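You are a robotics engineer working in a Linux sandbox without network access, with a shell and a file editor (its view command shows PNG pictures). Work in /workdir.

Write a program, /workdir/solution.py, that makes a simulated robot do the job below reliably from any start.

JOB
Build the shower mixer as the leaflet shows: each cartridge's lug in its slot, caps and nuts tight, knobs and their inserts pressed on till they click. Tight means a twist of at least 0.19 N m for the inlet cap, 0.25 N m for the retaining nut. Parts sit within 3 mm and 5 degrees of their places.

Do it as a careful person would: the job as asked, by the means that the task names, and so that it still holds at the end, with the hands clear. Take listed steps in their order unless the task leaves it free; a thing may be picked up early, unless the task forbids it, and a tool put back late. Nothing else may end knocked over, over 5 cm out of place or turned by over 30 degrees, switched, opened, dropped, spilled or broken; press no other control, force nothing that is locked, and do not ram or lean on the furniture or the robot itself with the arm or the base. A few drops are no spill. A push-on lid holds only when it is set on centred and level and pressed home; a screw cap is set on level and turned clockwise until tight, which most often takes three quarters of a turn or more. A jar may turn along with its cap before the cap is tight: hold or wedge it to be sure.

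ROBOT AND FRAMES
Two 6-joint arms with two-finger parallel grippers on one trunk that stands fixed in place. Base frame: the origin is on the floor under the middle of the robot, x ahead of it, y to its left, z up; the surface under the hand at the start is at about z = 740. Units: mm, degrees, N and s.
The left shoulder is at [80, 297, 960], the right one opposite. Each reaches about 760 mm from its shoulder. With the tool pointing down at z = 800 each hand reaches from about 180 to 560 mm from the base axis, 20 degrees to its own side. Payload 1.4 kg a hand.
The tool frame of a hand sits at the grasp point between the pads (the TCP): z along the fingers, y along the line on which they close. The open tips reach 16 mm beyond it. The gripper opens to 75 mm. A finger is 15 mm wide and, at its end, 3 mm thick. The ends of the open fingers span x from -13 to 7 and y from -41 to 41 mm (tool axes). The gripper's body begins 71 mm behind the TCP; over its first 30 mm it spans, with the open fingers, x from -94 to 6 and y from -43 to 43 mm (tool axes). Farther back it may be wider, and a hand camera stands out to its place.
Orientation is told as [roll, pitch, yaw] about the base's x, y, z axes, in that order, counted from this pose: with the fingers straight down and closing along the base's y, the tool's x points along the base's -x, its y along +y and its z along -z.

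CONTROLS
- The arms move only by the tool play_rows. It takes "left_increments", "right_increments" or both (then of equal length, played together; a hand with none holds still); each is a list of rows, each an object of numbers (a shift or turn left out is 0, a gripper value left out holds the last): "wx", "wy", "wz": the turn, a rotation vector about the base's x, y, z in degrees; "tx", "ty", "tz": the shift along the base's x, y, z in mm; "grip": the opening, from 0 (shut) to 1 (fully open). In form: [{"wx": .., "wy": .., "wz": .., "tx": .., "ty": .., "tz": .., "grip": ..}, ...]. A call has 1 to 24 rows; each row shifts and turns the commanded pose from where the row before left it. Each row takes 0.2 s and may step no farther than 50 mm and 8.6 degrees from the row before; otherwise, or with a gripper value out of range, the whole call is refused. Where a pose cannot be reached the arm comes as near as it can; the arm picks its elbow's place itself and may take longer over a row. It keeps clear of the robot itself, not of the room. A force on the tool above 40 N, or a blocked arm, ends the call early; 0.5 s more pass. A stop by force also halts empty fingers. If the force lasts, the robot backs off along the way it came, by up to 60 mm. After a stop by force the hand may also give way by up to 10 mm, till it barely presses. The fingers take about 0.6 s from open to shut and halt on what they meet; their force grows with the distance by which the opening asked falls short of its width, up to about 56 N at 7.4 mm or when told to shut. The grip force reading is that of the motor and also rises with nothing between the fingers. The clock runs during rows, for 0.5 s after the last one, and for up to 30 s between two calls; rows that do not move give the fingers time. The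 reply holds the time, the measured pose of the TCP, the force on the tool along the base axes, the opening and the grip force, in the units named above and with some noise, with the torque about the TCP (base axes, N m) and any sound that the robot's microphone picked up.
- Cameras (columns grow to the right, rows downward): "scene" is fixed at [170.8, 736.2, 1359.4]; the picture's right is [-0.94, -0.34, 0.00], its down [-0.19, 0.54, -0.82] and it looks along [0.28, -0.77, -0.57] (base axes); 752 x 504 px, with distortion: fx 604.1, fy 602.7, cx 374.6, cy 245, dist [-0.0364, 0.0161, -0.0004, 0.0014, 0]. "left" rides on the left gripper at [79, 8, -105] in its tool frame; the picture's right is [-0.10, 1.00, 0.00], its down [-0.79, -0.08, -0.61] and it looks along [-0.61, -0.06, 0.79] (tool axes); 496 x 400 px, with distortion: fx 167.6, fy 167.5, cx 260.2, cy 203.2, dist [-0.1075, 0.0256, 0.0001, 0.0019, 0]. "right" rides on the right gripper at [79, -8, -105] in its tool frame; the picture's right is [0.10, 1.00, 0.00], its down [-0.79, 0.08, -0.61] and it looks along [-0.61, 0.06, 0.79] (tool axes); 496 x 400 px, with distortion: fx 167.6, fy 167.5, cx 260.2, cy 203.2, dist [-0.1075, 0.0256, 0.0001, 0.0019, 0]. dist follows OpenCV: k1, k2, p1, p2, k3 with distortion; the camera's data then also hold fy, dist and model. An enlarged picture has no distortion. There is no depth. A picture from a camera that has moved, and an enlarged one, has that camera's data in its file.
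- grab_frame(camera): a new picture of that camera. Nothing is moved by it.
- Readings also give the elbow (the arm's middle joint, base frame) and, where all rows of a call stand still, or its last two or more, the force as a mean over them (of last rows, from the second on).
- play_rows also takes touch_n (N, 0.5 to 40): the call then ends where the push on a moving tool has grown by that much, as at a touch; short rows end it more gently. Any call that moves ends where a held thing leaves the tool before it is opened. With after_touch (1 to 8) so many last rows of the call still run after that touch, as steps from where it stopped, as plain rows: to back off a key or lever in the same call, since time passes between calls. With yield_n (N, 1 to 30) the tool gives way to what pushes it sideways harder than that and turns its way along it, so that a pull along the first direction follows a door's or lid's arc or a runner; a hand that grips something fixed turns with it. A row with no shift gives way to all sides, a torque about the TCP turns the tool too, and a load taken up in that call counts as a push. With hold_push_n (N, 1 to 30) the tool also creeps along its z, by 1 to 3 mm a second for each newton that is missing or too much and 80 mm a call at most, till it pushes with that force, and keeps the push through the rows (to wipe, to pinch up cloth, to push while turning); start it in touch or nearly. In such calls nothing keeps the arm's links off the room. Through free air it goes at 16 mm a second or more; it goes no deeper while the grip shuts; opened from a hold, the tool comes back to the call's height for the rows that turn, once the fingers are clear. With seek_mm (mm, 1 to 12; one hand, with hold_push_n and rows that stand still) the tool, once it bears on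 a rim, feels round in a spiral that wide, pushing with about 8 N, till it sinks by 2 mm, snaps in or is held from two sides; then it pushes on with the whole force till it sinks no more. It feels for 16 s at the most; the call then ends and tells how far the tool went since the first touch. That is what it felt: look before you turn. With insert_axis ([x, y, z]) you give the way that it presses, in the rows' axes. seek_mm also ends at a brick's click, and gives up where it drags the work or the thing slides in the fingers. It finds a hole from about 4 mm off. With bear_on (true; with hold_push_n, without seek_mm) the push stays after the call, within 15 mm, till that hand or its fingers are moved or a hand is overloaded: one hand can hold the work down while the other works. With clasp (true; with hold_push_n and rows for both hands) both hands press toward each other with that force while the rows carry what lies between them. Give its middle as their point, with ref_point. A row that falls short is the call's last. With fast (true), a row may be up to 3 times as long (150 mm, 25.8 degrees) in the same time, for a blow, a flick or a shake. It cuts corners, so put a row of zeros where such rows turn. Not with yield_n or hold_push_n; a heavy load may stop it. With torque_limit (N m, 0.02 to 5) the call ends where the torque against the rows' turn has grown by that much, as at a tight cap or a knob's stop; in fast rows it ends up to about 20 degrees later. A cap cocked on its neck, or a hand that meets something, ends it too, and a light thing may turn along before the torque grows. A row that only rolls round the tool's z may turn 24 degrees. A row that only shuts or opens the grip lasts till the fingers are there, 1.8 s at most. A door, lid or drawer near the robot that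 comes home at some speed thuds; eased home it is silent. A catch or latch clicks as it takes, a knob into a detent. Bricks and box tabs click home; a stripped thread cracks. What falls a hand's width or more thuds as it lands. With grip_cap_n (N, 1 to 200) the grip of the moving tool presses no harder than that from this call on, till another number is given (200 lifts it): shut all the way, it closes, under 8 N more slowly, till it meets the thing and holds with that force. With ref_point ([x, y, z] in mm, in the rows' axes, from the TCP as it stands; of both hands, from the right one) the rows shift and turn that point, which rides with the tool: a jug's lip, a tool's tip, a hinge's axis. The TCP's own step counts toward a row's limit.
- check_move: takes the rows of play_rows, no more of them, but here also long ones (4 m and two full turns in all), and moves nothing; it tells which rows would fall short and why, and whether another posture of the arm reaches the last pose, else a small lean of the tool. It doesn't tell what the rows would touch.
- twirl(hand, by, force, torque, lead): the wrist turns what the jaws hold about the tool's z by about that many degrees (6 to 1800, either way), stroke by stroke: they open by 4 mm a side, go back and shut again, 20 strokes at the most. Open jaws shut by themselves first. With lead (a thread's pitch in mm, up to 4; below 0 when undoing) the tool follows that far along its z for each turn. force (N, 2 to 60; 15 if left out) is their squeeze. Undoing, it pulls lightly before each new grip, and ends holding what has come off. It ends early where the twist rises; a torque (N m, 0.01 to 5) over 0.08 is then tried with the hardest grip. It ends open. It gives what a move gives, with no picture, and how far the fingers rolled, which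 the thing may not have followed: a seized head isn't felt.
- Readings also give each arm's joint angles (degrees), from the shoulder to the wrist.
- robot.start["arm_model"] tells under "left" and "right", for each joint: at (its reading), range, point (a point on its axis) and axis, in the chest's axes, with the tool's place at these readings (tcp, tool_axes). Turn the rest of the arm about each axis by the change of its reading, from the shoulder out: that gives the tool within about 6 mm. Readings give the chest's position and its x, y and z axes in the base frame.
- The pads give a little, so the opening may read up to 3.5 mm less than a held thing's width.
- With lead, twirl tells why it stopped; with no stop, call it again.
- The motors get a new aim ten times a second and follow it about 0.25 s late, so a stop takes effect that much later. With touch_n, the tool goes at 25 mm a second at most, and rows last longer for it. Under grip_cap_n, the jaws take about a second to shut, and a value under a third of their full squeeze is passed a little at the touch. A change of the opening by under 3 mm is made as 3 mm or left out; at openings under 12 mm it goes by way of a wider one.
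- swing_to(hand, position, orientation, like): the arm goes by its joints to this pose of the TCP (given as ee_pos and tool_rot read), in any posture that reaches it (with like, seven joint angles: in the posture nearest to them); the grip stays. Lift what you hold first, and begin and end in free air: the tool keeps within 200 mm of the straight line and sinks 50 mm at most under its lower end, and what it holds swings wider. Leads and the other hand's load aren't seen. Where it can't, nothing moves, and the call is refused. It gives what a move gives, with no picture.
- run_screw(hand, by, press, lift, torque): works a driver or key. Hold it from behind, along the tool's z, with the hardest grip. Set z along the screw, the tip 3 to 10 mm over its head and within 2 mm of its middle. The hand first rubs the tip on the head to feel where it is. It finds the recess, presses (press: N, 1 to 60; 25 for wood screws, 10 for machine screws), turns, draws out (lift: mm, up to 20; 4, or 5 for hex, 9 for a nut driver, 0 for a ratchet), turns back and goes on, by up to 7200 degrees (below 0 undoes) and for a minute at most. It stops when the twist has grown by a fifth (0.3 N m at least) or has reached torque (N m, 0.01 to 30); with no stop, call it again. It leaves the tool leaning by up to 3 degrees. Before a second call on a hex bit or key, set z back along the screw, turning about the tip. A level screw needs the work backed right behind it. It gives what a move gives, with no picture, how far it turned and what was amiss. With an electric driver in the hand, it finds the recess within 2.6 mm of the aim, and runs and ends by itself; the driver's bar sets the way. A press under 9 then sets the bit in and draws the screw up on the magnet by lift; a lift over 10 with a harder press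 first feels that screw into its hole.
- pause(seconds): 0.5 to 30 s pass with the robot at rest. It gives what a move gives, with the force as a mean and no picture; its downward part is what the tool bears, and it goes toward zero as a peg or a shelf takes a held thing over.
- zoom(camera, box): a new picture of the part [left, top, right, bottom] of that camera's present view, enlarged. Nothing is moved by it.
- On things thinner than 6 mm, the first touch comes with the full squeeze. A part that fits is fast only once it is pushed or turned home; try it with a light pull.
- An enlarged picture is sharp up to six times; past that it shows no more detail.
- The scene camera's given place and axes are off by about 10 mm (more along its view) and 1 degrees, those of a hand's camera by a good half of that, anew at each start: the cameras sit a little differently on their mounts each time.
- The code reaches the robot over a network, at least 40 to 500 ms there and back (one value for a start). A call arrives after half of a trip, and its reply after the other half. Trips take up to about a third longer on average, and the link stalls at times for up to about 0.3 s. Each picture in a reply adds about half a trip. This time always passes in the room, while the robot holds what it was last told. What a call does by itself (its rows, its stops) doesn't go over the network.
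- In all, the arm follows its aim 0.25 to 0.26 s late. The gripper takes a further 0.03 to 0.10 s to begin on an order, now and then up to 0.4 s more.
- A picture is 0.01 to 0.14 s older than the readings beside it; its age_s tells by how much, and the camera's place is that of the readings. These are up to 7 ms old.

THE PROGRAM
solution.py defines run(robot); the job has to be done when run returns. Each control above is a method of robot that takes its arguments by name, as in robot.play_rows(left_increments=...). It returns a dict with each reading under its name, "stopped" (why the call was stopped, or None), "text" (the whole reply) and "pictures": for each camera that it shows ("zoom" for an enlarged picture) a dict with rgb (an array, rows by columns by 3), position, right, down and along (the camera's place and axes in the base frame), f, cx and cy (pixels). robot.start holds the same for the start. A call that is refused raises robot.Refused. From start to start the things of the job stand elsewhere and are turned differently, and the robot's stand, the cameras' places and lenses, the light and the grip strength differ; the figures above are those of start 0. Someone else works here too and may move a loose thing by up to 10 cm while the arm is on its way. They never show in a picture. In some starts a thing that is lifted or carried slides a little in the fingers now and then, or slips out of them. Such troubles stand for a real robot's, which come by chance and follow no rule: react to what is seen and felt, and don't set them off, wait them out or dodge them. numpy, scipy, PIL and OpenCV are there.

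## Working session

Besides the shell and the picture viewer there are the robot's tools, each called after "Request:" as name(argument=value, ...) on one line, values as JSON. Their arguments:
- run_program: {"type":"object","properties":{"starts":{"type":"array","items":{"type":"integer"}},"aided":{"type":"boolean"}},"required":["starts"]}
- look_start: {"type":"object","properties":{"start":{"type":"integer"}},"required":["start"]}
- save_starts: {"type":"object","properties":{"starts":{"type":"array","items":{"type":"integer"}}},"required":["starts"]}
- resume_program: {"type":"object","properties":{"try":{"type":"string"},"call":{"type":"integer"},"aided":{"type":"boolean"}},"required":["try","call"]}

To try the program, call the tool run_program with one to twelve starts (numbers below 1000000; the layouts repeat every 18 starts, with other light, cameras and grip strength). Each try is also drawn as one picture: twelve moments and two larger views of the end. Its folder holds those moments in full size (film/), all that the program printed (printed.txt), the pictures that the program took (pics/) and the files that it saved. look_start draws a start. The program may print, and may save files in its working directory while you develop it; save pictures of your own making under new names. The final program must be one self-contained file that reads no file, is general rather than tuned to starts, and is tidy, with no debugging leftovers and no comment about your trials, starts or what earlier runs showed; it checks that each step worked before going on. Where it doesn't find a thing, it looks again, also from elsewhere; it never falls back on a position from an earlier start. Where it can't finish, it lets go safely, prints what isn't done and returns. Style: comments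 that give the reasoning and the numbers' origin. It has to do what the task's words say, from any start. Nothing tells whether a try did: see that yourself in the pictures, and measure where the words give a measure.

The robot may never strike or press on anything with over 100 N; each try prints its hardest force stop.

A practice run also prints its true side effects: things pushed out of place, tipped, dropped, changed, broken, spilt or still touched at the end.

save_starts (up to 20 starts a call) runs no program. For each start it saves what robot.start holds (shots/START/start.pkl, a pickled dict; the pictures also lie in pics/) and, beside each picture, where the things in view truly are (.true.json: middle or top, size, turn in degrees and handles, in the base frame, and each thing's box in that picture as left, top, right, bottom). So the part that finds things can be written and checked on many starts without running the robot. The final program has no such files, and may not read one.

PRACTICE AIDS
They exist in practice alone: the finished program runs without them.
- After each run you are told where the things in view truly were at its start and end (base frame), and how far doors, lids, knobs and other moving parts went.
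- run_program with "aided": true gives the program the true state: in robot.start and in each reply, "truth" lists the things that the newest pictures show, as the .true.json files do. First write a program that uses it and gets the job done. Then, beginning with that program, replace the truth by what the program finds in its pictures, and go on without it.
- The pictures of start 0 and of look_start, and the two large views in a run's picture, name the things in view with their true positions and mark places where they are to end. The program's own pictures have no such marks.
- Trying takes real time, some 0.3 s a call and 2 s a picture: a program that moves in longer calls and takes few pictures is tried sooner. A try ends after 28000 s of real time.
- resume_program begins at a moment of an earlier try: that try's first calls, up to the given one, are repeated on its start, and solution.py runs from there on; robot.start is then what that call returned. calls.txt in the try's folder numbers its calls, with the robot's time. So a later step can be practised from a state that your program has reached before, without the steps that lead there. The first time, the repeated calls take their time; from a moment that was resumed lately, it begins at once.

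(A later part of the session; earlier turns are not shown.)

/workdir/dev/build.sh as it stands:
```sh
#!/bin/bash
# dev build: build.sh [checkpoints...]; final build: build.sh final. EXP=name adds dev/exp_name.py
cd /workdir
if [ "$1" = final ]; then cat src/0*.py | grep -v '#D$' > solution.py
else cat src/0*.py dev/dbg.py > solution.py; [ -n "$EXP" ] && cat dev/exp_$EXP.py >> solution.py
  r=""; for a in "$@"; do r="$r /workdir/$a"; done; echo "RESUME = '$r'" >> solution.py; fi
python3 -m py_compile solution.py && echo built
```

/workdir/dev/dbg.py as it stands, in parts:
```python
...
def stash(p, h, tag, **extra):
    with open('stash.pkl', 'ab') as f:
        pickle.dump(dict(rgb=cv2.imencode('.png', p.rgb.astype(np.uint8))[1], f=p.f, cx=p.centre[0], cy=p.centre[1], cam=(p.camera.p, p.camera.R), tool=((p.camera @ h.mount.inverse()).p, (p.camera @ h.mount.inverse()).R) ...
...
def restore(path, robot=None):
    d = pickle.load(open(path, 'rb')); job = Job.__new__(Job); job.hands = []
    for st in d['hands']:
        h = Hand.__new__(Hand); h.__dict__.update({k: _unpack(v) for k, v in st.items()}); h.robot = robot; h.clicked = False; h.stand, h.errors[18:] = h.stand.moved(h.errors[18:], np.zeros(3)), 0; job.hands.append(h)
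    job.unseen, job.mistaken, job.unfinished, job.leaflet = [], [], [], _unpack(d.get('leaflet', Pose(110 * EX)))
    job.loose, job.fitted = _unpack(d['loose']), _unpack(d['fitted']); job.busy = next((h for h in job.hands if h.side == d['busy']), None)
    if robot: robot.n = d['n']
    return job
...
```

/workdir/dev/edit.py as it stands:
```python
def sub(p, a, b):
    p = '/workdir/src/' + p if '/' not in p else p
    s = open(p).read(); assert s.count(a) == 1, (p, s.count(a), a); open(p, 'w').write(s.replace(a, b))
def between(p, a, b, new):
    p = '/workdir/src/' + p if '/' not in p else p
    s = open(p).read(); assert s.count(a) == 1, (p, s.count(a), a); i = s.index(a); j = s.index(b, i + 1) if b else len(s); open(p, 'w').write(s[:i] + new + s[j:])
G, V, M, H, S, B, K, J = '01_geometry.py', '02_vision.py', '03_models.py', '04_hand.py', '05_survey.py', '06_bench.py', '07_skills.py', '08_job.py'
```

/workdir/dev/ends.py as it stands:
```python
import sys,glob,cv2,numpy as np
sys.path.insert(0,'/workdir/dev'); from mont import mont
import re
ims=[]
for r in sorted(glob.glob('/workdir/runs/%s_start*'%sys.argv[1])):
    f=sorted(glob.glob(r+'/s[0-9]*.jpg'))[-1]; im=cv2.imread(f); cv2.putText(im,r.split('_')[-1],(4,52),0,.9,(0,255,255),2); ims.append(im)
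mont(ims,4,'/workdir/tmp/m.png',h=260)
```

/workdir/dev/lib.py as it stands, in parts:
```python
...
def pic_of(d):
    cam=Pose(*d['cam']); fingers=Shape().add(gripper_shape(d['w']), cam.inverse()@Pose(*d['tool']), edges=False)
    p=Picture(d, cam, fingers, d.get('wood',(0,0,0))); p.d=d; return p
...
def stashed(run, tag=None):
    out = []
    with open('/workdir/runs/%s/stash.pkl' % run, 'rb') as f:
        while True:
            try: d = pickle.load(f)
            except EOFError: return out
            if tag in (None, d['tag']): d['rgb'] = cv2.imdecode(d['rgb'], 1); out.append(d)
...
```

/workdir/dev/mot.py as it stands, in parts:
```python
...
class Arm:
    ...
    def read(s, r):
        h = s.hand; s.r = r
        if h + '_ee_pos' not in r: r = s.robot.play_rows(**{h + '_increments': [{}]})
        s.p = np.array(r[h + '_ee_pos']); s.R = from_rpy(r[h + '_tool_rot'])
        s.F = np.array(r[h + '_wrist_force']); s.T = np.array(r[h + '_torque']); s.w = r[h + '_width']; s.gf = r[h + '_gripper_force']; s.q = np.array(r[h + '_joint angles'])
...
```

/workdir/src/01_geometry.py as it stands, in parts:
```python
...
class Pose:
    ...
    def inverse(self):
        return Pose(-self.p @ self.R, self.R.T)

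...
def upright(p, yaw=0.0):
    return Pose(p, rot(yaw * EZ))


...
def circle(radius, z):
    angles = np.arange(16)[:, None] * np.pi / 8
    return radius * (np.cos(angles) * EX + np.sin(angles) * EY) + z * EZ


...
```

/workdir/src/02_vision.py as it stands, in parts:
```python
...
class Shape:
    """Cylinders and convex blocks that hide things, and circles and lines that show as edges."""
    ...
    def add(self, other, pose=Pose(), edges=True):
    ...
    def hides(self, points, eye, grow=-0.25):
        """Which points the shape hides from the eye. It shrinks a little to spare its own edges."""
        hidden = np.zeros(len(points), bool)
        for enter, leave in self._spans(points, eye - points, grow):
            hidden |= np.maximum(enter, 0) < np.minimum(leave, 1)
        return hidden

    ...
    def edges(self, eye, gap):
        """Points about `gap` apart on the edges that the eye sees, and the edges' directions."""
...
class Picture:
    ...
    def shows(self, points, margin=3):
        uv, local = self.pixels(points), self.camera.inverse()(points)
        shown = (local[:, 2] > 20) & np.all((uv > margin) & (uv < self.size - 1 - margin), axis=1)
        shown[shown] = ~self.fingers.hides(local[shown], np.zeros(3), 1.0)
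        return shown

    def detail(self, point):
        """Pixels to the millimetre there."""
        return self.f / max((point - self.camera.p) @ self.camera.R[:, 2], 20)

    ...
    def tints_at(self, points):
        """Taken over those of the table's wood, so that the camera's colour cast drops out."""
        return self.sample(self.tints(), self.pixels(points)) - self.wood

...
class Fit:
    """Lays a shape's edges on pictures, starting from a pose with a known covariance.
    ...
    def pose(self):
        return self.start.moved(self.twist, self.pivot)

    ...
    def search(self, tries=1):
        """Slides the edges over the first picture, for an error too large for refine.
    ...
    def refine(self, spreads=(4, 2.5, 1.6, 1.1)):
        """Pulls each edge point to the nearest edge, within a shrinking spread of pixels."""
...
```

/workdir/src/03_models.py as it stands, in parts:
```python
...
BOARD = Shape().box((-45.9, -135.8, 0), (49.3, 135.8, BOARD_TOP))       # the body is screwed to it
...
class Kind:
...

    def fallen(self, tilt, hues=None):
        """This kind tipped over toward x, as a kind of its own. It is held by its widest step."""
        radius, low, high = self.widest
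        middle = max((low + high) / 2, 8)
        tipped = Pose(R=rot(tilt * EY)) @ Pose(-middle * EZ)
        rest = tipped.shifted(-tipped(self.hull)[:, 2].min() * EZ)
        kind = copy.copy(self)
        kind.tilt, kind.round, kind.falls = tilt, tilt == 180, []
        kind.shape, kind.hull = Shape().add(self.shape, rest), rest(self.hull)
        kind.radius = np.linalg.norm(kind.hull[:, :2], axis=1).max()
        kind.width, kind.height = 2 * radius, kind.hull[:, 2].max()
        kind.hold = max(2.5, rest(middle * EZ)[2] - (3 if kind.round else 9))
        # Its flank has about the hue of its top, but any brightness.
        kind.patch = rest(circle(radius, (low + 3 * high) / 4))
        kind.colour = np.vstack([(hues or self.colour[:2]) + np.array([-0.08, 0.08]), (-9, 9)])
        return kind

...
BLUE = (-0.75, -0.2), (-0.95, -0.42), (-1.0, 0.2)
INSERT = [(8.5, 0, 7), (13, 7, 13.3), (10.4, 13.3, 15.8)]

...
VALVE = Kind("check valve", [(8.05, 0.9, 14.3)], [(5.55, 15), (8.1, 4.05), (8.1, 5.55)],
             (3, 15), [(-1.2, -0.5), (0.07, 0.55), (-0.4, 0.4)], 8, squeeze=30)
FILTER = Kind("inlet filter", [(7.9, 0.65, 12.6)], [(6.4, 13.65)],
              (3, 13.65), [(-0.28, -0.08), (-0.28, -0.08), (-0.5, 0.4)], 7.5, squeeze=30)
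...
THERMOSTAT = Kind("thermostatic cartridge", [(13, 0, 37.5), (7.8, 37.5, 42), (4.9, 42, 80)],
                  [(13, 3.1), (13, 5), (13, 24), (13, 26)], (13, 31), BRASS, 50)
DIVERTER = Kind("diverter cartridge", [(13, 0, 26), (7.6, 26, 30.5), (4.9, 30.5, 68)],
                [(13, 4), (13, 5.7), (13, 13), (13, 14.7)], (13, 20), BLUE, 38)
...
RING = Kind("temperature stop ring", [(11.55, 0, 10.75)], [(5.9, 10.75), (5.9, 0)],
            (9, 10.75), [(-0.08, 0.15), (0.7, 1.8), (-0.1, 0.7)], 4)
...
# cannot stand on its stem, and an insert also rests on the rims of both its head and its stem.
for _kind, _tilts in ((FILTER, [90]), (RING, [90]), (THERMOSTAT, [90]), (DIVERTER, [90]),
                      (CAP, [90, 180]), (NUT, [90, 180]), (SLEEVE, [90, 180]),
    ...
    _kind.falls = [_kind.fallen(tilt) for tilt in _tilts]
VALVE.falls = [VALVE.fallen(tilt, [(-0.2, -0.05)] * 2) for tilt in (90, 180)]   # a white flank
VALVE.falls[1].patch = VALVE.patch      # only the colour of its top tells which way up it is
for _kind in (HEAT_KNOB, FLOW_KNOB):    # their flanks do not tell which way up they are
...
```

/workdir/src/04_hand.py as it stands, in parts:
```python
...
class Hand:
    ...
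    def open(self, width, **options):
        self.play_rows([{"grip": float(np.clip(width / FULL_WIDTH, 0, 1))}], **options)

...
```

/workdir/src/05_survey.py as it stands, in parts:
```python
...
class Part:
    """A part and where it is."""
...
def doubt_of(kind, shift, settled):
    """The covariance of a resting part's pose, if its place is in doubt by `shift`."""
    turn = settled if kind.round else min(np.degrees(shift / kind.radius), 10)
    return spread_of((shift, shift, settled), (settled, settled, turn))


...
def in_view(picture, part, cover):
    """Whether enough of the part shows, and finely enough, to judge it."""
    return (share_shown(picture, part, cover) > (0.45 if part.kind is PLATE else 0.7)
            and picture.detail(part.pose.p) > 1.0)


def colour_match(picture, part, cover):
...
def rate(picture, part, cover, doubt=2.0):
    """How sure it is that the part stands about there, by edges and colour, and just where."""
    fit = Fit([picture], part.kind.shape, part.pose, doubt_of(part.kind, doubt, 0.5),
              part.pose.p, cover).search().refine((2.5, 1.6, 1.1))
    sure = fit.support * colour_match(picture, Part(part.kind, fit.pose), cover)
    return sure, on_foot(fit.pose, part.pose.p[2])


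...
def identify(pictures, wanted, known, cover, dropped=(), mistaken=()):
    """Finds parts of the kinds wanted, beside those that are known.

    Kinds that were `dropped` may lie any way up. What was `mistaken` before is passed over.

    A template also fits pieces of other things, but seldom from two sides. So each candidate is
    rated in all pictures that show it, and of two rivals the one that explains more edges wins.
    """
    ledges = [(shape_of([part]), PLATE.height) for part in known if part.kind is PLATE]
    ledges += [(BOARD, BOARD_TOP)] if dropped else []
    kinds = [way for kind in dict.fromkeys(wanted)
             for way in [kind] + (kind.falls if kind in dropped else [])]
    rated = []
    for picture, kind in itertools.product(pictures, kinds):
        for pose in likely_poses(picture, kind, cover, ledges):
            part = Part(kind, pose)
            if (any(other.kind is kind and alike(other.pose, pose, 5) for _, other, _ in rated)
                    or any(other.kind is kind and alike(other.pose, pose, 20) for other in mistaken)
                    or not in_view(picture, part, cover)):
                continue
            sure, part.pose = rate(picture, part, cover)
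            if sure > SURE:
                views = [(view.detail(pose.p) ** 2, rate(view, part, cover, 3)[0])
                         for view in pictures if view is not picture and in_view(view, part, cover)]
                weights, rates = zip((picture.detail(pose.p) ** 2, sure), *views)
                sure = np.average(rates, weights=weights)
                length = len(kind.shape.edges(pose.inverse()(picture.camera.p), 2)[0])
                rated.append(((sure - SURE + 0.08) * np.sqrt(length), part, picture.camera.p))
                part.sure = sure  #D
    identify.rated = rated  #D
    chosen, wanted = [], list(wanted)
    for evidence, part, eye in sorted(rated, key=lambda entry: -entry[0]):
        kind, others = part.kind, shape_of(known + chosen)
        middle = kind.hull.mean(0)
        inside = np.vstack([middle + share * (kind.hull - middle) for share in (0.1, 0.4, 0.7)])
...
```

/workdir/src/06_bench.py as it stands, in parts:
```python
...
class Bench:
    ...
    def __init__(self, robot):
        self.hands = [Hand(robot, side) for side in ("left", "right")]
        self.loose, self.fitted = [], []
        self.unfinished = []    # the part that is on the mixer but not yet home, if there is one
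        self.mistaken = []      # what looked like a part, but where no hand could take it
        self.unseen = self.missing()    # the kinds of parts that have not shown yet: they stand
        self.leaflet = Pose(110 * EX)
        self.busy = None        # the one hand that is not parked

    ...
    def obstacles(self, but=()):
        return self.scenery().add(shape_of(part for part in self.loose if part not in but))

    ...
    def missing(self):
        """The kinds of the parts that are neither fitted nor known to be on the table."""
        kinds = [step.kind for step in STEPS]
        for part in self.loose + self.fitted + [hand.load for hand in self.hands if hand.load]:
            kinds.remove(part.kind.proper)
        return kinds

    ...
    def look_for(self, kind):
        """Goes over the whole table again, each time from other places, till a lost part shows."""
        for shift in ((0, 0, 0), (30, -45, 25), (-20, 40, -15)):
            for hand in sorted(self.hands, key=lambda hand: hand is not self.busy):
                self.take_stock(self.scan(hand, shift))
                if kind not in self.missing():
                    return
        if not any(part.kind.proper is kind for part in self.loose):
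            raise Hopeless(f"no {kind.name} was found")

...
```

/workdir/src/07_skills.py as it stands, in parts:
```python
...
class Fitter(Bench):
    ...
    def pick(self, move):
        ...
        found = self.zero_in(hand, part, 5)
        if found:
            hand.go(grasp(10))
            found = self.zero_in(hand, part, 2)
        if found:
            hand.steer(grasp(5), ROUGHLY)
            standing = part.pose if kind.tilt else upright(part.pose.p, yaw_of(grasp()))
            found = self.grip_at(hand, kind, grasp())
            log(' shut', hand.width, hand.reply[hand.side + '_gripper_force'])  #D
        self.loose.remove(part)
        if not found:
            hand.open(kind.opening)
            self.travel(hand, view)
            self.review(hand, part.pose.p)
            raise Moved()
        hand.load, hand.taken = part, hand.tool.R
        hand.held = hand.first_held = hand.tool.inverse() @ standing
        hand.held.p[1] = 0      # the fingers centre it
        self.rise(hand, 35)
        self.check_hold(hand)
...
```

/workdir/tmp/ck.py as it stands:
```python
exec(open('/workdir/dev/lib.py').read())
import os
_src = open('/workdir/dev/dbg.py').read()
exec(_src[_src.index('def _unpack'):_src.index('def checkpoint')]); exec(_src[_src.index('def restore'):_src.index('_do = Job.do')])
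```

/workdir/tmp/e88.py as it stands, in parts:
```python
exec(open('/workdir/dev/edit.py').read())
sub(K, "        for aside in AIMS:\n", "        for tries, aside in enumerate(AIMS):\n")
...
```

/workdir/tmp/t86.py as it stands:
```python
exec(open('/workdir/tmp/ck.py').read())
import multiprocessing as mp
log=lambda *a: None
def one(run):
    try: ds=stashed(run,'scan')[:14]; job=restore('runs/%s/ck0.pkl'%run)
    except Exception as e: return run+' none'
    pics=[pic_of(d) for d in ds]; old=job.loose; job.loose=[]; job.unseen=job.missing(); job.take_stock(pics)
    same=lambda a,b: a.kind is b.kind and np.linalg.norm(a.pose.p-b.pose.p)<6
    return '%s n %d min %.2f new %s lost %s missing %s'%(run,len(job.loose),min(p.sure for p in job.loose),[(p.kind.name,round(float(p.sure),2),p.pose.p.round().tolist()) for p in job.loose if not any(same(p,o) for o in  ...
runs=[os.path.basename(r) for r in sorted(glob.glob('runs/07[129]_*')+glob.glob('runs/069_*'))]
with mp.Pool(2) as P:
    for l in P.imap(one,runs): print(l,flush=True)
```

View /workdir/tmp/m.png

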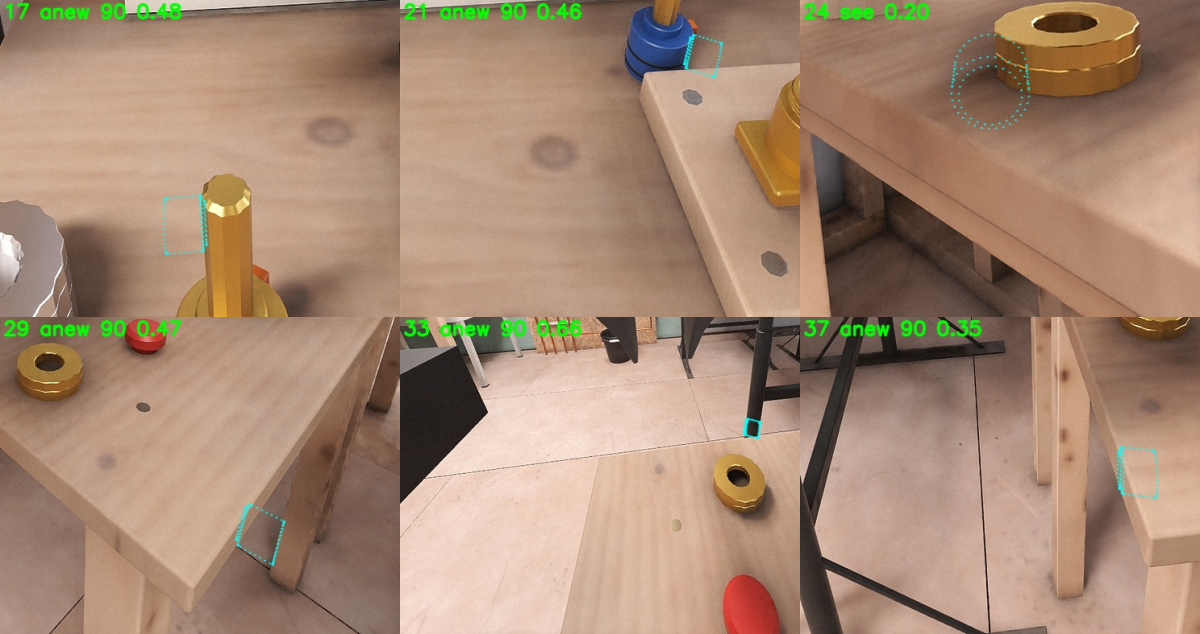

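```bash
cd /workdir && grep -n "def tints" -A22 src/02_vision.py | head -50; grep -n "def stashed" -A12 dev/lib.py; grep -n "def stash" -A10 dev/dbg.py; grep -n "def pic_of" -A8 dev/lib.py; for f in runs/0[4-8]*/log.txt; do awk -v f=$f '/SHIFT .* (57|90|180) \[/{s=$0; n=0} /^ see /{if(s){n++; v[n]=$(NF-6)}} /^ shut /{if(s){print f, substr(s,1,70), "shut", $2; s=""}} /MOVED/{s=""}' $f; done | cut -c6-140
```

```text
149:    def tints(self):
150-        """The logs of red over green, of green over blue and of green, at each pixel."""
151-        if "tints" not in self._cache:
152-            logs = np.log(cv2.GaussianBlur(np.float32(self.rgb), (0, 0), 0.8) + 10)
153-            self._cache["tints"] = np.dstack([-np.diff(logs, axis=2), logs[..., 1]])
154-        return self._cache["tints"]
155-
156:    def tints_at(self, points):
157-        """Taken over those of the table's wood, so that the camera's colour cast drops out."""
158-        return self.sample(self.tints(), self.pixels(points)) - self.wood
159-
160-    def gradients(self, blur):
161-        """Colour gradients. Taking the root evens out the grain between light and dark."""
162-        smooth = cv2.GaussianBlur(np.sqrt(np.float32(self.rgb) + 8), (0, 0), blur)
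163-        return [cv2.Sobel(smooth, -1, *order, scale=1 / 8) for order in ((1, 0), (0, 1))]
164-
165-    def gradients_at(self, uv, blur):
166-        if blur not in self._cache:     # kept as thousandths: a survey holds many pictures
167-            self._cache[blur] = [np.int16(1000 * image) for image in self.gradients(blur)]
168-        return np.array([self.sample(image, uv) for image in self._cache[blur]]) / 1000
169-
170-    def nearest_edges(self, uv, normals, spread):
171-        """How far along each normal the likeliest edge lies, and how sure that is (0 to 1)."""
172-        step = max(0.5, spread / 3)
173-        offsets = np.arange(-9, 10) * step
174-        along = np.stack([-normals[:, 1], normals[:, 0]], 1)[:, None]
175-        across = normals[:, None]
176-        at = uv[:, None] + offsets[:, None] * across
177-        blur = 0.8 if spread < 2.5 else 1.5
178-        gx, gy = sum(self.gradients_at(at + k * along, blur) for k in (-1.5, 0, 1.5)) / 3
16:def stashed(run, tag=None):
17-    out = []
18-    with open('/workdir/runs/%s/stash.pkl' % run, 'rb') as f:
19-        while True:
20-            try: d = pickle.load(f)
21-            except EOFError: return out
22-            if tag in (None, d['tag']): d['rgb'] = cv2.imdecode(d['rgb'], 1); out.append(d)
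23-def truth_of(start):
24-    import json; seen = {}
25-    for f in glob.glob('/workdir/shots/%d/pics/*.true.json' % (start % 18)):
26-        d = json.load(open(f)); d = d if isinstance(d, list) else d['things']
27-        for t in d: seen[(t['name'], tuple(t['centre']))] = t
28-    return list(seen.values())
44:def stash(p, h, tag, **extra):
45-    with open('stash.pkl', 'ab') as f:
46-        pickle.dump(dict(rgb=cv2.imencode('.png', p.rgb.astype(np.uint8))[1], f=p.f, cx=p.centre[0], cy=p.centre[1], cam=(p.camera.p, p.camera.R), tool=((p.camera @ h.mount.inverse()).p, (p.camera @ h.mount.inverse()).R), side=h.side, tag=tag, w=h.width, wood=p.wood, all=G.robot.last, **extra), f)
47-def _pack(v):
48-    if isinstance(v, Pose): return ('@pose', v.p, v.R)
49-    if isinstance(v, Part): return ('@part', v.kind.name, v.pose.p, v.pose.R, v.kind.tilt)
50-    if isinstance(v, list): return [_pack(x) for x in v]
51-    return v
52-def _unpack(v):
53-    if isinstance(v, tuple) and isinstance(v[0], str):
54-        return Pose(*v[1:]) if v[0] == '@pose' else Part(next(k for s in STEPS for k in [s.kind] + s.kind.falls if k.name == v[1] and k.tilt == (v[4:] or (0,))[0]), Pose(*v[2:4]))
6:def pic_of(d):
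7-    cam=Pose(*d['cam']); fingers=Shape().add(gripper_shape(d['w']), cam.inverse()@Pose(*d['tool']), edges=False)
8-    p=Picture(d, cam, fingers, d.get('wood',(0,0,0))); p.d=d; return p
9-def draw(pic, pts=None, k=1.0, gain=1.25, col=(255,255,0), text=None):
10-    im=cv2.resize(cv2.convertScaleAbs(np.ascontiguousarray(pic.rgb[:,:,::-1]),alpha=gain),None,fx=k,fy=k,interpolation=cv2.INTER_CUBIC)
11-    if pts is not None and len(pts):
12-        for u in pic.pixels(pts[pic.shows(pts)]): cv2.circle(im,(int(((u[0]+.5)*k-.5)*16),int(((u[1]+.5)*k-.5)*16)),9,col,-1,cv2.LINE_AA,4)
13-    im=cv2.rotate(im,cv2.ROTATE_180)
14-    if text: cv2.putText(im,text,(4,16),0,.5,(0,255,0),1,cv2.LINE_AA)
056_start7/log.txt SHIFT check valve 180 [-213.0, 119.18, -0.0] right 44.0 -80.0 62.06 69 shut 14.8
056_start7/log.txt SHIFT check valve 90 [-233.21, -158.04, 0.0] right 44.0 -80.0 68.94 57 shut 15.0
056_start7/log.txt SHIFT inlet cap 180 [-165.83, -118.84, 0.0] right 44.0 -80.0 30.59 57. shut 28.7
057_start9/log.txt SHIFT retaining nut 180 [-118.72, -191.83, 0.0] right 44.0 -80.0 10.31 shut 37.4
057_start9/log.txt SHIFT retaining nut 180 [-221.8, -118.73, 0.0] left 44.0 -80.0 -64.01  shut 37.7
058_start16/log.txt SHIFT trim sleeve 180 [-133.43, -148.23, 0.0] right 44.0 -80.0 23.99 5 shut 47.9
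058_start16/log.txt SHIFT inlet filter 180 [-177.78, 176.21, 0.0] right 44.0 -80.0 39.13 5 shut 14.1
058_start16/log.txt SHIFT temperature stop ring 180 [-83.86, 194.53, 0.0] right 44.0 -80.0 shut 22.0
059_start17/log.txt SHIFT temperature knob 180 [-216.14, 185.31, -0.0] left 44.0 -80.0 -44 shut 41.4
059_start17/log.txt SHIFT thermostatic cartridge 180 [-155.92, 234.96, -0.0] right 44.0 -8 shut 27.8
060_start15/log.txt SHIFT blue knob insert 180 [-234.69, 48.91, 0.0] left 44.0 -80.0 -54.2 shut 25.0
060_start15/log.txt SHIFT check valve 180 [-226.01, -175.06, 0.0] left 44.0 -80.0 -58.33 7 shut 15.0
062_start16/log.txt SHIFT trim sleeve 180 [-133.43, -148.23, 0.0] right 44.0 -80.0 23.99 5 shut 47.9
062_start16/log.txt SHIFT trim sleeve 90 [-202.25, -248.22, 0.0] right 44.0 -80.0 50.92 -6 shut 47.1
062_start16/log.txt SHIFT trim sleeve 180 [-114.04, -174.63, 0.0] right 44.0 -80.0 19.34 5 shut 46.7
062_start16/log.txt SHIFT trim sleeve 90 [-201.91, -228.93, 0.0] right 44.0 -80.0 52.02 33 shut 47.9
062_start16/log.txt SHIFT inlet filter 180 [-177.78, 176.21, 0.0] right 44.0 -80.0 39.24 6 shut 14.1
062_start16/log.txt SHIFT inlet filter 90 [-140.23, -261.03, 0.0] right -36.0 80.0 63.47 1 shut 14.4
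062_start16/log.txt SHIFT temperature stop ring 180 [-83.86, 194.53, 0.0] right 44.0 -80.0 shut 22.0
062_start16/log.txt SHIFT temperature stop ring 90 [-147.85, -261.15, 0.0] right -36.0 80. shut 22.4
063_start17/log.txt SHIFT temperature knob 180 [-216.14, 185.31, -0.0] left 44.0 -80.0 -44 shut 41.4
063_start17/log.txt SHIFT thermostatic cartridge 180 [-165.66, 238.1, -0.0] left 44.0 -80. shut 25.0
064_start15/log.txt SHIFT blue knob insert 180 [-234.69, 48.91, 0.0] left 44.0 -80.0 -54.2 shut 25.0
064_start15/log.txt SHIFT check valve 180 [-226.01, -175.06, 0.0] left 44.0 -80.0 -58.24 - shut 15.0
064_start15/log.txt SHIFT check valve 90 [-211.8, 68.39, 0.0] left 44.0 -80.0 -113.24 -87. shut 15.0
064_start15/log.txt SHIFT check valve 180 [-207.72, 68.4, 0.0] left -36.0 80.0 -88.98 83.1 shut 15.0
064_start15/log.txt SHIFT check valve 90 [-187.14, 215.96, 0.0] left -36.0 80.0 86.04 -42. shut 15.0
065_start17/log.txt SHIFT temperature knob 180 [-216.14, 185.31, -0.0] left 44 -80 -44.0 - shut 41.4
065_start17/log.txt SHIFT temperature knob 90 [-204.55, 183.36, 0.0] right 30 0 96.51 58.0 shut 41.3
065_start17/log.txt SHIFT temperature knob 90 [-170.5, -180.22, 0.0] right -26 70 57.85 15 shut 40.6
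065_start17/log.txt SHIFT temperature knob 180 [-121.08, -177.86, 0.0] left 44 -80 -54.1 - shut 41.3
065_start17/log.txt SHIFT temperature knob 90 [-197.85, 198.05, 0.0] left 0 0 -81.43 -41.1 shut 41.4
065_start17/log.txt SHIFT temperature knob 90 [-216.59, 211.34, 0.0] left 44 -70 -41.17 71 shut 41.0
065_start17/log.txt SHIFT thermostatic cartridge 180 [-157.57, 234.57, -0.0] right 44 -80  shut 27.7
065_start17/log.txt SHIFT thermostatic cartridge 90 [-156.0, -290.21, 0.0] right -26 70 61 shut 25.0
066_start9/log.txt SHIFT retaining nut 180 [-118.72, -191.83, 0.0] right 44 -80 13.16 -58 shut 37.1
066_start9/log.txt SHIFT retaining nut 180 [-175.2, -300.19, 0.0] right 44 -80 -3.04 -57. shut 37.7
066_start9/log.txt SHIFT retaining nut 90 [-189.71, -272.67, 0.0] left 44 -70 -51.46 -104 shut 37.4
066_start9/log.txt SHIFT red knob insert 180 [-216.93, 247.98, 0.0] right 44 -80 64.22 -5 shut 24.8
067_start7/log.txt SHIFT inlet cap 180 [-165.83, -118.84, 0.0] right 44 -80 26.81 93.21 5 shut 28.7
067_start7/log.txt SHIFT inlet cap 90 [-219.15, -99.85, 0.0] right 44 -70 94.76 47.05 4.3 shut 28.9
067_start7/log.txt SHIFT inlet cap 180 [-207.59, -146.21, 0.0] right 44 -80 47.13 94.45 6 shut 28.9
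067_start7/log.txt SHIFT inlet cap 90 [-219.25, -97.59, 0.0] right 44 -70 94.67 47.36 4.2 shut 28.9
068_start13/log.txt SHIFT flow knob 180 [-63.14, -243.95, -0.0] right 44 -80 32.82 103.29  shut 41.0
068_start13/log.txt SHIFT flow knob 90 [-115.67, -179.16, 0.0] right -26 70 -77.55 -2.39 4 shut 40.9
068_start13/log.txt SHIFT flow knob 180 [-69.28, -210.97, 0.0] left 44 -80 -46.49 -57.11 5 shut 41.0
068_start13/log.txt SHIFT flow knob 90 [-185.37, 262.48, 0.0] left 44 -70 -55.63 -57.07 6. shut 41.0
068_start13/log.txt SHIFT diverter cartridge 180 [-219.85, -265.21, -0.0] right 44 -80 15. shut 24.5
068_start13/log.txt SHIFT diverter cartridge 90 [-221.12, -286.67, 0.0] right -26 70 52.35 shut 25.0
069_start28/log.txt SHIFT inlet cap 90 [-161.3, -298.81, 0.0] right 30 0 -1.96 -55.74 27.0 shut 28.6
069_start28/log.txt SHIFT inlet cap 90 [-214.79, -271.78, 0.0] right -26 70 -55.59 46.18 0 shut 28.9
069_start28/log.txt SHIFT thermostatic cartridge 90 [-48.51, 195.93, 0.0] right 44 -70 36. shut 25.5
069_start32/log.txt SHIFT flow knob 180 [-237.51, -311.07, 0.0] right 44 -80 -57.44 101.02 shut 40.8
069_start32/log.txt SHIFT flow knob 90 [-215.64, -17.46, 0.0] left 44 -70 -80.1 29.05 2.89 shut 40.7
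071_start23/log.txt SHIFT trim sleeve 90 [-65.16, -300.07, 0.0] right -26 70 -108.88 58.94 shut 46.9
078_start3/log.txt SHIFT check valve 90 [33.67, 258.59, 0.0] left 30 0 -8.1 1.91 28.0 [-8 shut 15.2
078_start3/log.txt SHIFT check valve 90 [-81.57, 269.45, 0.0] left 44 -70 1.48 -93.57 2.5 shut 14.8
078_start3/log.txt SHIFT check valve 90 [-79.36, 268.14, 0.0] left 44 -70 3.0 -93.73 2.58 shut 14.8
079_start57/log.txt SHIFT temperature knob 180 [-37.95, 202.92, 0.0] left 44 -80 -6.21 -11 shut 41.1
079_start57/log.txt SHIFT temperature knob 90 [-223.27, 56.33, 0.0] left -26 70 63.47 -39. shut 41.4
079_start62/log.txt SHIFT inlet cap 180 [-231.05, -105.98, 0.0] right 44 -80 65.87 70.71 5 shut 28.6
079_start62/log.txt SHIFT inlet cap 90 [-212.07, -180.92, 0.0] right -26 70 68.29 67.14 2. shut 28.6
083_start79/log.txt SHIFT thermostatic cartridge 90 [-169.54, 242.9, 0.0] left 44 -70 -19. shut 25.7
```

```bash
cd /workdir && cat > tmp/t91.py <<'EOF'
exec(open('/workdir/tmp/ck.py').read())
log=lambda *a: None
def tint(picture, part, cover=None):
    eye, kind = picture.camera.p, part.kind
    points = part.pose(kind.patch[~kind.shape.hides(kind.patch, part.pose.inverse()(eye))])
    points = points[picture.shows(points)]
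    return np.median(picture.tints_at(points), axis=0) if len(points) else None
def probe(run, kind, p, yaw, tags=('review','closer','scan')):
    out=[]
    for d in stashed(run):
        if d['tag'] not in tags: continue
        pic=pic_of(d)
        for y in (yaw, yaw+180):
            part=Part(kind, upright(np.array(p+[0.]), y))
            if in_view(pic, part, Shape().add(BOARD)):
                fit = Fit([pic], kind.shape, part.pose, doubt_of(kind, 3, 0.5), part.pose.p).search().refine((2.5,1.6,1.1))
                t=tint(pic, Part(kind, fit.pose))
                if fit.support>0.45 and t is not None: out.append((round(float(fit.support),2), t.round(2).tolist()))
            break
    print(run, kind.name, p, out[:7], flush=True)
probe('062_start16', FILTER.falls[0], [-140.23,-261.03], 63.47)
probe('056_start7', VALVE.falls[0], [-233.21,-158.04], 68.94+180)
probe('078_start3', VALVE.falls[0], [-81.57,269.45], 181.5)
probe('064_start15', VALVE.falls[0], [-187.14,215.96], 86)
for p,y in (([-17.71,235.49],-89),([63.95,102.74],60),([-183.43,335.09],143.4),([-281.6,302.26],10),([-265.67,328.4],88),([-122.35,336.26],150),([-141.64,335.72],-31.8)):
    probe('083_start60', FILTER.falls[0], p, y)
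EOF
time python3 tmp/t91.py
```

```text
062_start16 inlet filter [-140.23, -261.03] [(0.56, [-0.12, -0.1, -0.03]), (0.5, [-0.09, -0.09, 0.03]), (0.49, [-0.1, -0.1, 0.05]), (0.59, [-0.12, -0.11, 0.02]), (0.56, [-0.13, -0.13, -0.04]), (0.59, [-0.02, 0.73, 0.35]), (0.66, [-0.02, 0.7, 0.35])]
056_start7 check valve [-233.21, -158.04] [(0.58, [-0.14, -0.1, 0.42])]
078_start3 check valve [-81.57, 269.45] [(0.72, [-0.15, -0.12, 0.37]), (0.74, [-0.15, -0.13, 0.39]), (0.72, [-0.15, -0.13, 0.4]), (0.72, [-0.14, -0.12, 0.37])]
064_start15 check valve [-187.14, 215.96] [(0.67, [-0.15, -0.11, 0.36]), (0.59, [-0.16, -0.11, 0.33]), (0.65, [-0.15, -0.11, 0.33]), (0.65, [-0.15, -0.12, 0.31]), (0.67, [-0.13, -0.11, 0.36])]
083_start60 inlet filter [-17.71, 235.49] [(0.58, [0.19, 0.59, -0.23]), (0.48, [-0.0, 0.01, 0.15]), (0.62, [0.2, 0.56, -0.32]), (0.51, [-0.0, 0.01, 0.19]), (0.64, [0.0, 0.02, 0.12]), (0.48, [-0.01, 0.0, 0.07]), (0.55, [0.01, 0.02, 0.02])]
083_start60 inlet filter [63.95, 102.74] []
083_start60 inlet filter [-183.43, 335.09] [(0.62, [-0.04, -0.06, -0.99]), (0.6, [-0.04, -0.06, -0.96]), (0.56, [-0.03, -0.07, -0.98]), (0.58, [-0.03, -0.07, -1.0]), (0.6, [-0.03, -0.07, -0.99]), (0.61, [-0.05, -0.07, -1.01]), (0.59, [-0.04, -0.06, -1.0])]
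083_start60 inlet filter [-281.6, 302.26] [(0.5, [0.02, -0.03, -0.28]), (0.5, [0.02, -0.03, -0.27]), (0.55, [0.02, -0.01, -0.27]), (0.61, [0.03, -0.01, -0.41]), (0.46, [0.01, -0.02, -0.33]), (0.57, [0.03, 0.0, -0.31]), (0.5, [0.01, -0.03, -0.29])]
083_start60 inlet filter [-265.67, 328.4] [(0.52, [-0.02, -0.0, 0.09]), (0.55, [-0.02, -0.0, 0.13]), (0.49, [-0.02, -0.0, 0.2]), (0.45, [0.0, 0.01, 0.06])]
083_start60 inlet filter [-122.35, 336.26] [(0.66, [-0.06, -0.08, -1.06]), (0.56, [-0.01, -0.05, 0.1]), (0.53, [-0.05, -0.08, -1.12])]
083_start60 inlet filter [-141.64, 335.72] [(0.47, [-0.02, -0.05, 0.1]), (0.65, [-0.05, -0.05, -1.19]), (0.57, [0.02, -0.04, -0.69]), (0.51, [-0.05, -0.06, 0.06])]
real	0m38.026s
user	0m37.070s
sys	0m0.775s
```

```bash
cd /workdir && cat > tmp/t92.py <<'EOF'
exec(open('/workdir/tmp/ck.py').read())
log=lambda *a: None
T={FILTER:[],VALVE:[]}
for r in sorted(glob.glob('runs/08[03]_*')+glob.glob('runs/079_*')):
    run=os.path.basename(r)
    job=restore('runs/%s/ck0.pkl'%run); ds=[]
    with open(r+'/stash.pkl','rb') as f:
        for _ in range(14):
            d=pickle.load(f); d['rgb']=cv2.imdecode(d['rgb'],1); ds.append(d)
    for d in ds:
        pic=pic_of(d)
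        for part in job.loose:
            if part.kind in T and in_view(pic,part,job.obstacles([part])):
                s,pose=rate(pic,part,job.obstacles([part]),3)
                if s<0.5: continue
                c=circle(8,9); pts=pose(c[~part.kind.shape.hides(c,pose.inverse()(pic.camera.p))])
                T[part.kind].append(np.median(pic.tints_at(pts),axis=0))
for k,v in T.items(): print(k.name,len(v),np.percentile(v,[0,3,50,97,100],axis=0).T.round(2))
EOF
time python3 tmp/t92.py
```

```text
inlet filter 96 [[-0.14 -0.12 -0.06 -0.02 -0.01]
 [-0.13 -0.12 -0.09 -0.06 -0.01]
 [-0.58 -0.54 -0.4  -0.26 -0.19]]
check valve 93 [[-0.16 -0.14 -0.11 -0.09 -0.05]
 [-0.13 -0.12 -0.09 -0.06 -0.05]
 [-0.3  -0.18  0.11  0.27  0.3 ]]
real	0m20.690s
user	0m20.273s
sys	0m0.418s
```

```bash
cd /workdir && cat > tmp/e90.py <<'EOF'
exec(open('/workdir/dev/edit.py').read())
sub(S, '''    rated in all pictures that show it, and of two rivals the one that explains more edges wins.
''', '''    rated in all pictures that show it, and placed where the best of them has it. Of two rivals
    for one place, the one that explains more edges wins.
''')
sub(S, '''                views = [(view.detail(pose.p) ** 2, rate(view, part, cover, 3)[0])
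                         for view in pictures if view is not picture and in_view(view, part, cover)]
                weights, rates = zip((picture.detail(pose.p) ** 2, sure), *views)
                sure = np.average(rates, weights=weights)
''', '''                views = [(view.detail(pose.p) ** 2, *rate(view, part, cover, 3))
                         for view in pictures if view is not picture and in_view(view, part, cover)]
                weights, rates, poses = zip((picture.detail(pose.p) ** 2, sure, part.pose), *views)
                sure, part.pose = np.average(rates, weights=weights), poses[np.argmax(rates)]
''')
sub(M, "    def fallen(self, tilt, hues=None):", "    def fallen(self, tilt, colour=None):")
sub(M, '''        # Its flank has about the hue of its top, but any brightness.
        kind.patch = rest(circle(radius, (low + 3 * high) / 4))
        kind.colour = np.vstack([(hues or self.colour[:2]) + np.array([-0.08, 0.08]), (-9, 9)])
''', '''        # Unless it has a colour of its own, its flank has about the hue of its top, at any
        # brightness.
        kind.patch = rest(circle(radius, (low + 3 * high) / 4))
        kind.colour = np.array(colour or [*(self.colour[:2] + (-0.08, 0.08)), (-9, 9)])
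''')
sub(M, '''INSERT = [(8.5''', '''PALE = (-0.28, -0.09), (-0.28, -0.09), (-0.6, 0.7)
INSERT = [(8.5''')
sub(M, '''for _kind, _tilts in ((FILTER, [90]), (RING, [90]), (THERMOSTAT, [90]), (DIVERTER, [90]),''',
       '''for _kind, _tilts in ((RING, [90]), (THERMOSTAT, [90]), (DIVERTER, [90]),''')
sub(M, '''VALVE.falls = [VALVE.fallen(tilt, [(-0.2, -0.05)] * 2) for tilt in (90, 180)]   # a white flank
''', '''# Lying, these two have so plain an outline that only their paleness tells them from wood's edges.
FILTER.falls = [FILTER.fallen(90, PALE)]
VALVE.falls = [VALVE.fallen(tilt, PALE) for tilt in (90, 180)]
''')
sub(K, '''            log(' shut', hand.width, hand.reply[hand.side + '_gripper_force'])  #D
''', '''            log(' shut', hand.width, hand.reply[hand.side + '_gripper_force'])  #D
        elif kind.tilt:
            self.mistaken.append(part)
''')
sub(B, '''                if kind not in self.missing():
                    return
        if not any''', '''                if kind not in self.missing():
                    return
            self.mistaken.clear()       # with nothing else in sight, these get another look
        if not any''')
sub(B, "self.mistaken = []      # what looked like a part, but where no hand could take it", "self.mistaken = []      # what looked like a part, but not from near, or was out of reach")
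EOF
python3 tmp/e90.py && dev/build.sh && cat > tmp/t93.py <<'EOF'
exec(open('/workdir/tmp/ck.py').read())
log=lambda *a: None
def probe(run, kind, p, yaw, tags=('review','closer','scan')):
    out=[]
    for d in stashed(run):
        if d['tag'] not in tags: continue
        pic=pic_of(d); part=Part(kind, upright(np.array(p+[0.]), yaw))
        if in_view(pic, part, Shape().add(BOARD)):
            fit = Fit([pic], kind.shape, part.pose, doubt_of(kind, 3, 0.5), part.pose.p).search().refine((2.5,1.6,1.1))
            if fit.support>0.45: out.append((round(float(fit.support),2), round(float(colour_match(pic, Part(kind,fit.pose), Shape().add(BOARD))),2)))
    print(run, kind.name, kind.tilt, p, out[:9], flush=True)
probe('062_start16', FILTER.falls[0], [-140.23,-261.03], 63.47)
probe('078_start3', VALVE.falls[0], [-81.57,269.45], 181.5)
probe('056_start7', VALVE.falls[1], [-213.0,119.18], 0)
probe('064_start15', VALVE.falls[1], [-226.01,-175.06], 0)
probe('064_start15', VALVE.falls[1], [-207.72,68.4], 0)
for p,y in (([-17.71,235.49],-89),([-183.43,335.09],143.4),([-122.35,336.26],150)):
    probe('083_start60', FILTER.falls[0], p, y)
EOF
sed -i "s#runs=.*#runs=[os.path.basename(r) for r in sorted(glob.glob('runs/08[03]_*')+glob.glob('runs/07[29]_*'))]#" tmp/t86.py
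python3 tmp/t93.py; time python3 tmp/t86.py
```

```text
built
062_start16 inlet filter 90 [-140.23, -261.03] [(0.56, 1.0), (0.5, 1.0), (0.49, 1.0), (0.59, 1.0), (0.56, 1.0), (0.59, 0.0), (0.66, 0.0), (0.64, 0.0), (0.52, 0.0)]
078_start3 check valve 90 [-81.57, 269.45] [(0.72, 1.0), (0.74, 1.0), (0.72, 1.0), (0.72, 1.0)]
056_start7 check valve 180 [-213.0, 119.18] [(0.69, 0.19)]
064_start15 check valve 180 [-226.01, -175.06] [(0.75, 0.51)]
064_start15 check valve 180 [-207.72, 68.4] [(0.48, 1.0), (0.51, 1.0), (0.61, 1.0), (0.5, 1.0), (0.57, 1.0), (0.75, 1.0), (0.75, 1.0), (0.73, 1.0), (0.78, 1.0)]
083_start60 inlet filter 90 [-17.71, 235.49] [(0.58, 0.0), (0.48, 0.24), (0.62, 0.0), (0.51, 0.26), (0.64, 0.21), (0.48, 0.3), (0.55, 0.17), (0.61, 0.3), (0.51, 0.28)]
083_start60 inlet filter 90 [-183.43, 335.09] [(0.62, 0.35), (0.6, 0.37), (0.56, 0.33), (0.58, 0.29), (0.6, 0.34), (0.61, 0.32), (0.59, 0.31)]
083_start60 inlet filter 90 [-122.35, 336.26] [(0.66, 0.28), (0.56, 0.58), (0.53, 0.19)]
072_start34 n 18 min 0.57 new [('flow knob', 0.78, [32.0, -292.0, 0.0]), ('temperature knob', 0.57, [-66.0, 255.0, 0.0])] lost [('temperature knob', [27.0, -290.0, 0.0])] missing []
072_start35 n 18 min 0.59 new [('red knob insert', 0.64, [-192.0, 93.0, 0.0])] lost [('red knob insert', [-190.0, 98.0, 0.0])] missing []
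072_start36 n 18 min 0.59 new [] lost [] missing []
072_start38 n 18 min 0.58 new [('check valve', 0.78, [-188.0, -88.0, 0.0])] lost [('check valve', [-185.0, -98.0, 0.0])] missing []
072_start43 n 18 min 0.62 new [] lost [] missing []
072_start45 n 18 min 0.62 new [] lost [] missing []
072_start67 n 18 min 0.64 new [] lost [] missing []
079_start52 n 18 min 0.63 new [] lost [] missing []
079_start56 n 18 min 0.56 new [('check valve', 0.77, [-188.0, -88.0, 0.0])] lost [('check valve', [-186.0, -97.0, 0.0])] missing []
079_start57 n 18 min 0.60 new [] lost [] missing []
079_start62 n 18 min 0.55 new [] lost [] missing []
079_start64 n 18 min 0.55 new [('inlet cap', 0.69, [-229.0, -58.0, 0.0])] lost [('inlet cap', [-227.0, -64.0, 0.0])] missing []
079_start66 n 18 min 0.56 new [('thermostatic cartridge', 0.68, [-200.0, 29.0, 0.0])] lost [('thermostatic cartridge', [-200.0, 21.0, 0.0])] missing []
079_start85 n 18 min 0.61 new [] lost [] missing []
080_start54 n 18 min 0.59 new [] lost [] missing []
080_start55 n 18 min 0.55 new [] lost [] missing []
080_start58 n 18 min 0.62 new [] lost [] missing []
080_start59 n 18 min 0.61 new [] lost [] missing []
080_start61 n 18 min 0.60 new [('inlet cap', 0.69, [-168.0, -112.0, 0.0])] lost [('inlet cap', [-165.0, -118.0, 0.0])] missing []
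080_start65 n 18 min 0.58 new [] lost [] missing []
080_start74 n 18 min 0.57 new [('check valve', 0.78, [-188.0, -88.0, 0.0])] lost [('check valve', [-186.0, -97.0, 0.0])] missing []
083_start60 n 18 min 0.62 new [('inlet filter', 0.66, [-237.0, -240.0, 0.0])] lost [('inlet filter', [6.0, 224.0, 0.0])] missing []
083_start68 n 18 min 0.61 new [] lost [] missing []
083_start69 n 18 min 0.63 new [] lost [] missing []
083_start71 n 18 min 0.44 new [] lost [] missing []
083_start75 n 18 min 0.58 new [] lost [] missing []
083_start79 n 18 min 0.60 new [] lost [] missing []
083_start92 n 18 min 0.58 new [('check valve', 0.77, [-188.0, -88.0, 0.0])] lost [('check valve', [-185.0, -98.0, 0.0])] missing []
real	4m13.240s
user	8m18.032s
sys	0m0.958s
```

```bash
cd /workdir && for s in 79 69; do echo "## $s"; grep -n -B9 -A7 "was stopped on its way" runs/083_start$s/log.txt | cut -c1-170; done; for s in 92 79 75 68 69 71 60; do echo -n "$s: "; awk '/^TURN/{t=$2" "$3} /stroke/{tot=$3; n++} /=== STEP/{if(n)printf "[%s n=%d %d] ", t, n, tot; n=0} END{print ""}' runs/083_start$s/log.txt; done; python3 dev/ends.py 083
```

```text
## 79
360- see thermostatic cartridge 0.68 [0.04, 0.68, 0.59, 0.4, 0.0, -0.01]
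361-    [s38]
362-   steered 1 [0.23, -0.62, 0.11] 0.39
363-   steered 2 [0.6, 0.12, 0.08] 1.27
364- stage 11 [-0.01, -0.1, 0.11] [-0.3, -0.26, 0.2, 0.1, 1.17, 0.04]
365- shut 9.2 52.9
366- hold 0.68 0.68 [0.83, 0.02, -1.55, -0.01, 0.02, 0.0] 9.2
367-   TEXT 677 stopped in row 4 (left hand): the held thing left the tool; the commanded pose is now the measured one
368-  STOP left stopped in row 4 (left hand): the held thing left the tool; the commanded pose is now the measured one [0.6, 0.5, -0.2] [-0.02, -0.04, -0.01]
369:TROUBLE the left arm was stopped on its way T 
370- fix left 0.65 1604 [-1.11, -0.35, -0.59, 0.0, 0.55, -0.08]
371- inspect 0.25 [-0.9, 0.63, 2.1] 0.86 T 
372-    [s39]
373- fix left 0.64 1382 [-0.39, 0.79, -0.48, 0.2, 0.45, 0.03]
374- inspect 0.2 [-1.71, 0.23, 2.48] 0.45 T 
375-    [s40]
376- fix left 0.68 989 [1.42, -0.26, 0.94, -0.2, -0.38, 0.03]
## 69
84- see inlet filter 0.71 [-0.6, 1.76, 0.19, 0.42, -0.5, 0.05]
85-    [s13]
86-   steered 1 [-0.16, 1.51, -0.71] 1.01
87-   steered 4 [-0.54, -0.17, -0.71] 0.14
88- stage 11 [-0.41, -0.21, -0.62] [0.12, -0.06, 0.08, 0.11, 0.03, 0.06]
89- shut 14.3 28.4
90- hold 0.72 0.72 [1.15, -0.03, -0.25, 0.01, -0.01, -0.01] 14.3
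91-   TEXT 165 heard: thud stopped in row 10 (left hand): the held thing left the tool; the commanded pose is now the measured one
92-  STOP left stopped in row 10 (left hand): the held thing left the tool; the commanded pose is now the measured one [-0.6, 0.0, 0.6] [0.05, 0.0, -0.02]
93:TROUBLE the left arm was stopped on its way T 
94- fix left 0.67 1335 [-0.82, -0.06, -0.32, -0.04, 0.17, -0.12]
95- depth 0.33 None T 
96- fix left 0.68 1249 [-0.76, 1.01, -0.21, 0.04, 0.29, 0.16]
97- depth 0.33 None T 
98- fix left 0.7 1073 [0.56, -0.99, 0.16, -0.2, -0.07, -0.13]
99- fix left 0.68 1277 [1.11, 1.87, -1.59, 0.18, -0.17, -0.01]
100- fix left 0.71 906 [-3.26, -0.07, -1.28, -0.16, 1.09, -0.13]
92: [left 30 n=12 1055] [right 35 n=12 1059] [left 35 n=12 1059] [right 44 n=12 1071] 
79: [left 30 n=12 1047] [right 30 n=12 1061] [left 30 n=12 1054] [right 30 n=12 1067] 
75: [left 30 n=12 1055] [right 30 n=12 1057] [left 35 n=12 1078] [right 41 n=12 1056] 
68: [left 30 n=12 1055] [right 30 n=12 1057] [left 30 n=12 1052] [right 30 n=12 1058] 
69: [left 30 n=12 1054] [left 30 n=12 1066] [left 30 n=12 1059] [left 30 n=12 1059] 
71: [left 30 n=12 1043] [right 30 n=12 1056] [left 30 n=12 1059] [right 30 n=12 1058] 
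60: [left 30 n=12 1054] [right 30 n=12 1061] [left 30 n=12 1066] [left 30 n=12 1058] 
```

```bash
cd /workdir && sed -i '/^probe\|^for p,y\|^    probe/d' tmp/t91.py && cat >> tmp/t91.py <<'EOF'
probe('056_start7', VALVE.falls[1], [-213.0,119.18], 0)
probe('064_start15', VALVE.falls[1], [-226.01,-175.06], 0)
probe('060_start15', VALVE.falls[1], [-226.01,-175.06], 0)
probe('064_start15', VALVE.falls[1], [-207.72,68.4], 0)
EOF
python3 tmp/t91.py
```

```text
056_start7 check valve [-213.0, 119.18] [(0.69, [-0.33, 0.05, 0.35])]
064_start15 check valve [-226.01, -175.06] [(0.75, [-0.35, -0.03, 0.29])]
060_start15 check valve [-226.01, -175.06] [(0.75, [-0.34, -0.03, 0.29])]
064_start15 check valve [-207.72, 68.4] [(0.48, [-0.17, -0.13, 0.5]), (0.51, [-0.17, -0.13, 0.48]), (0.61, [-0.18, -0.13, 0.47]), (0.5, [-0.18, -0.13, 0.53]), (0.57, [-0.17, -0.13, 0.49]), (0.75, [-0.17, -0.13, 0.47]), (0.75, [-0.17, -0.13, 0.45])]
```

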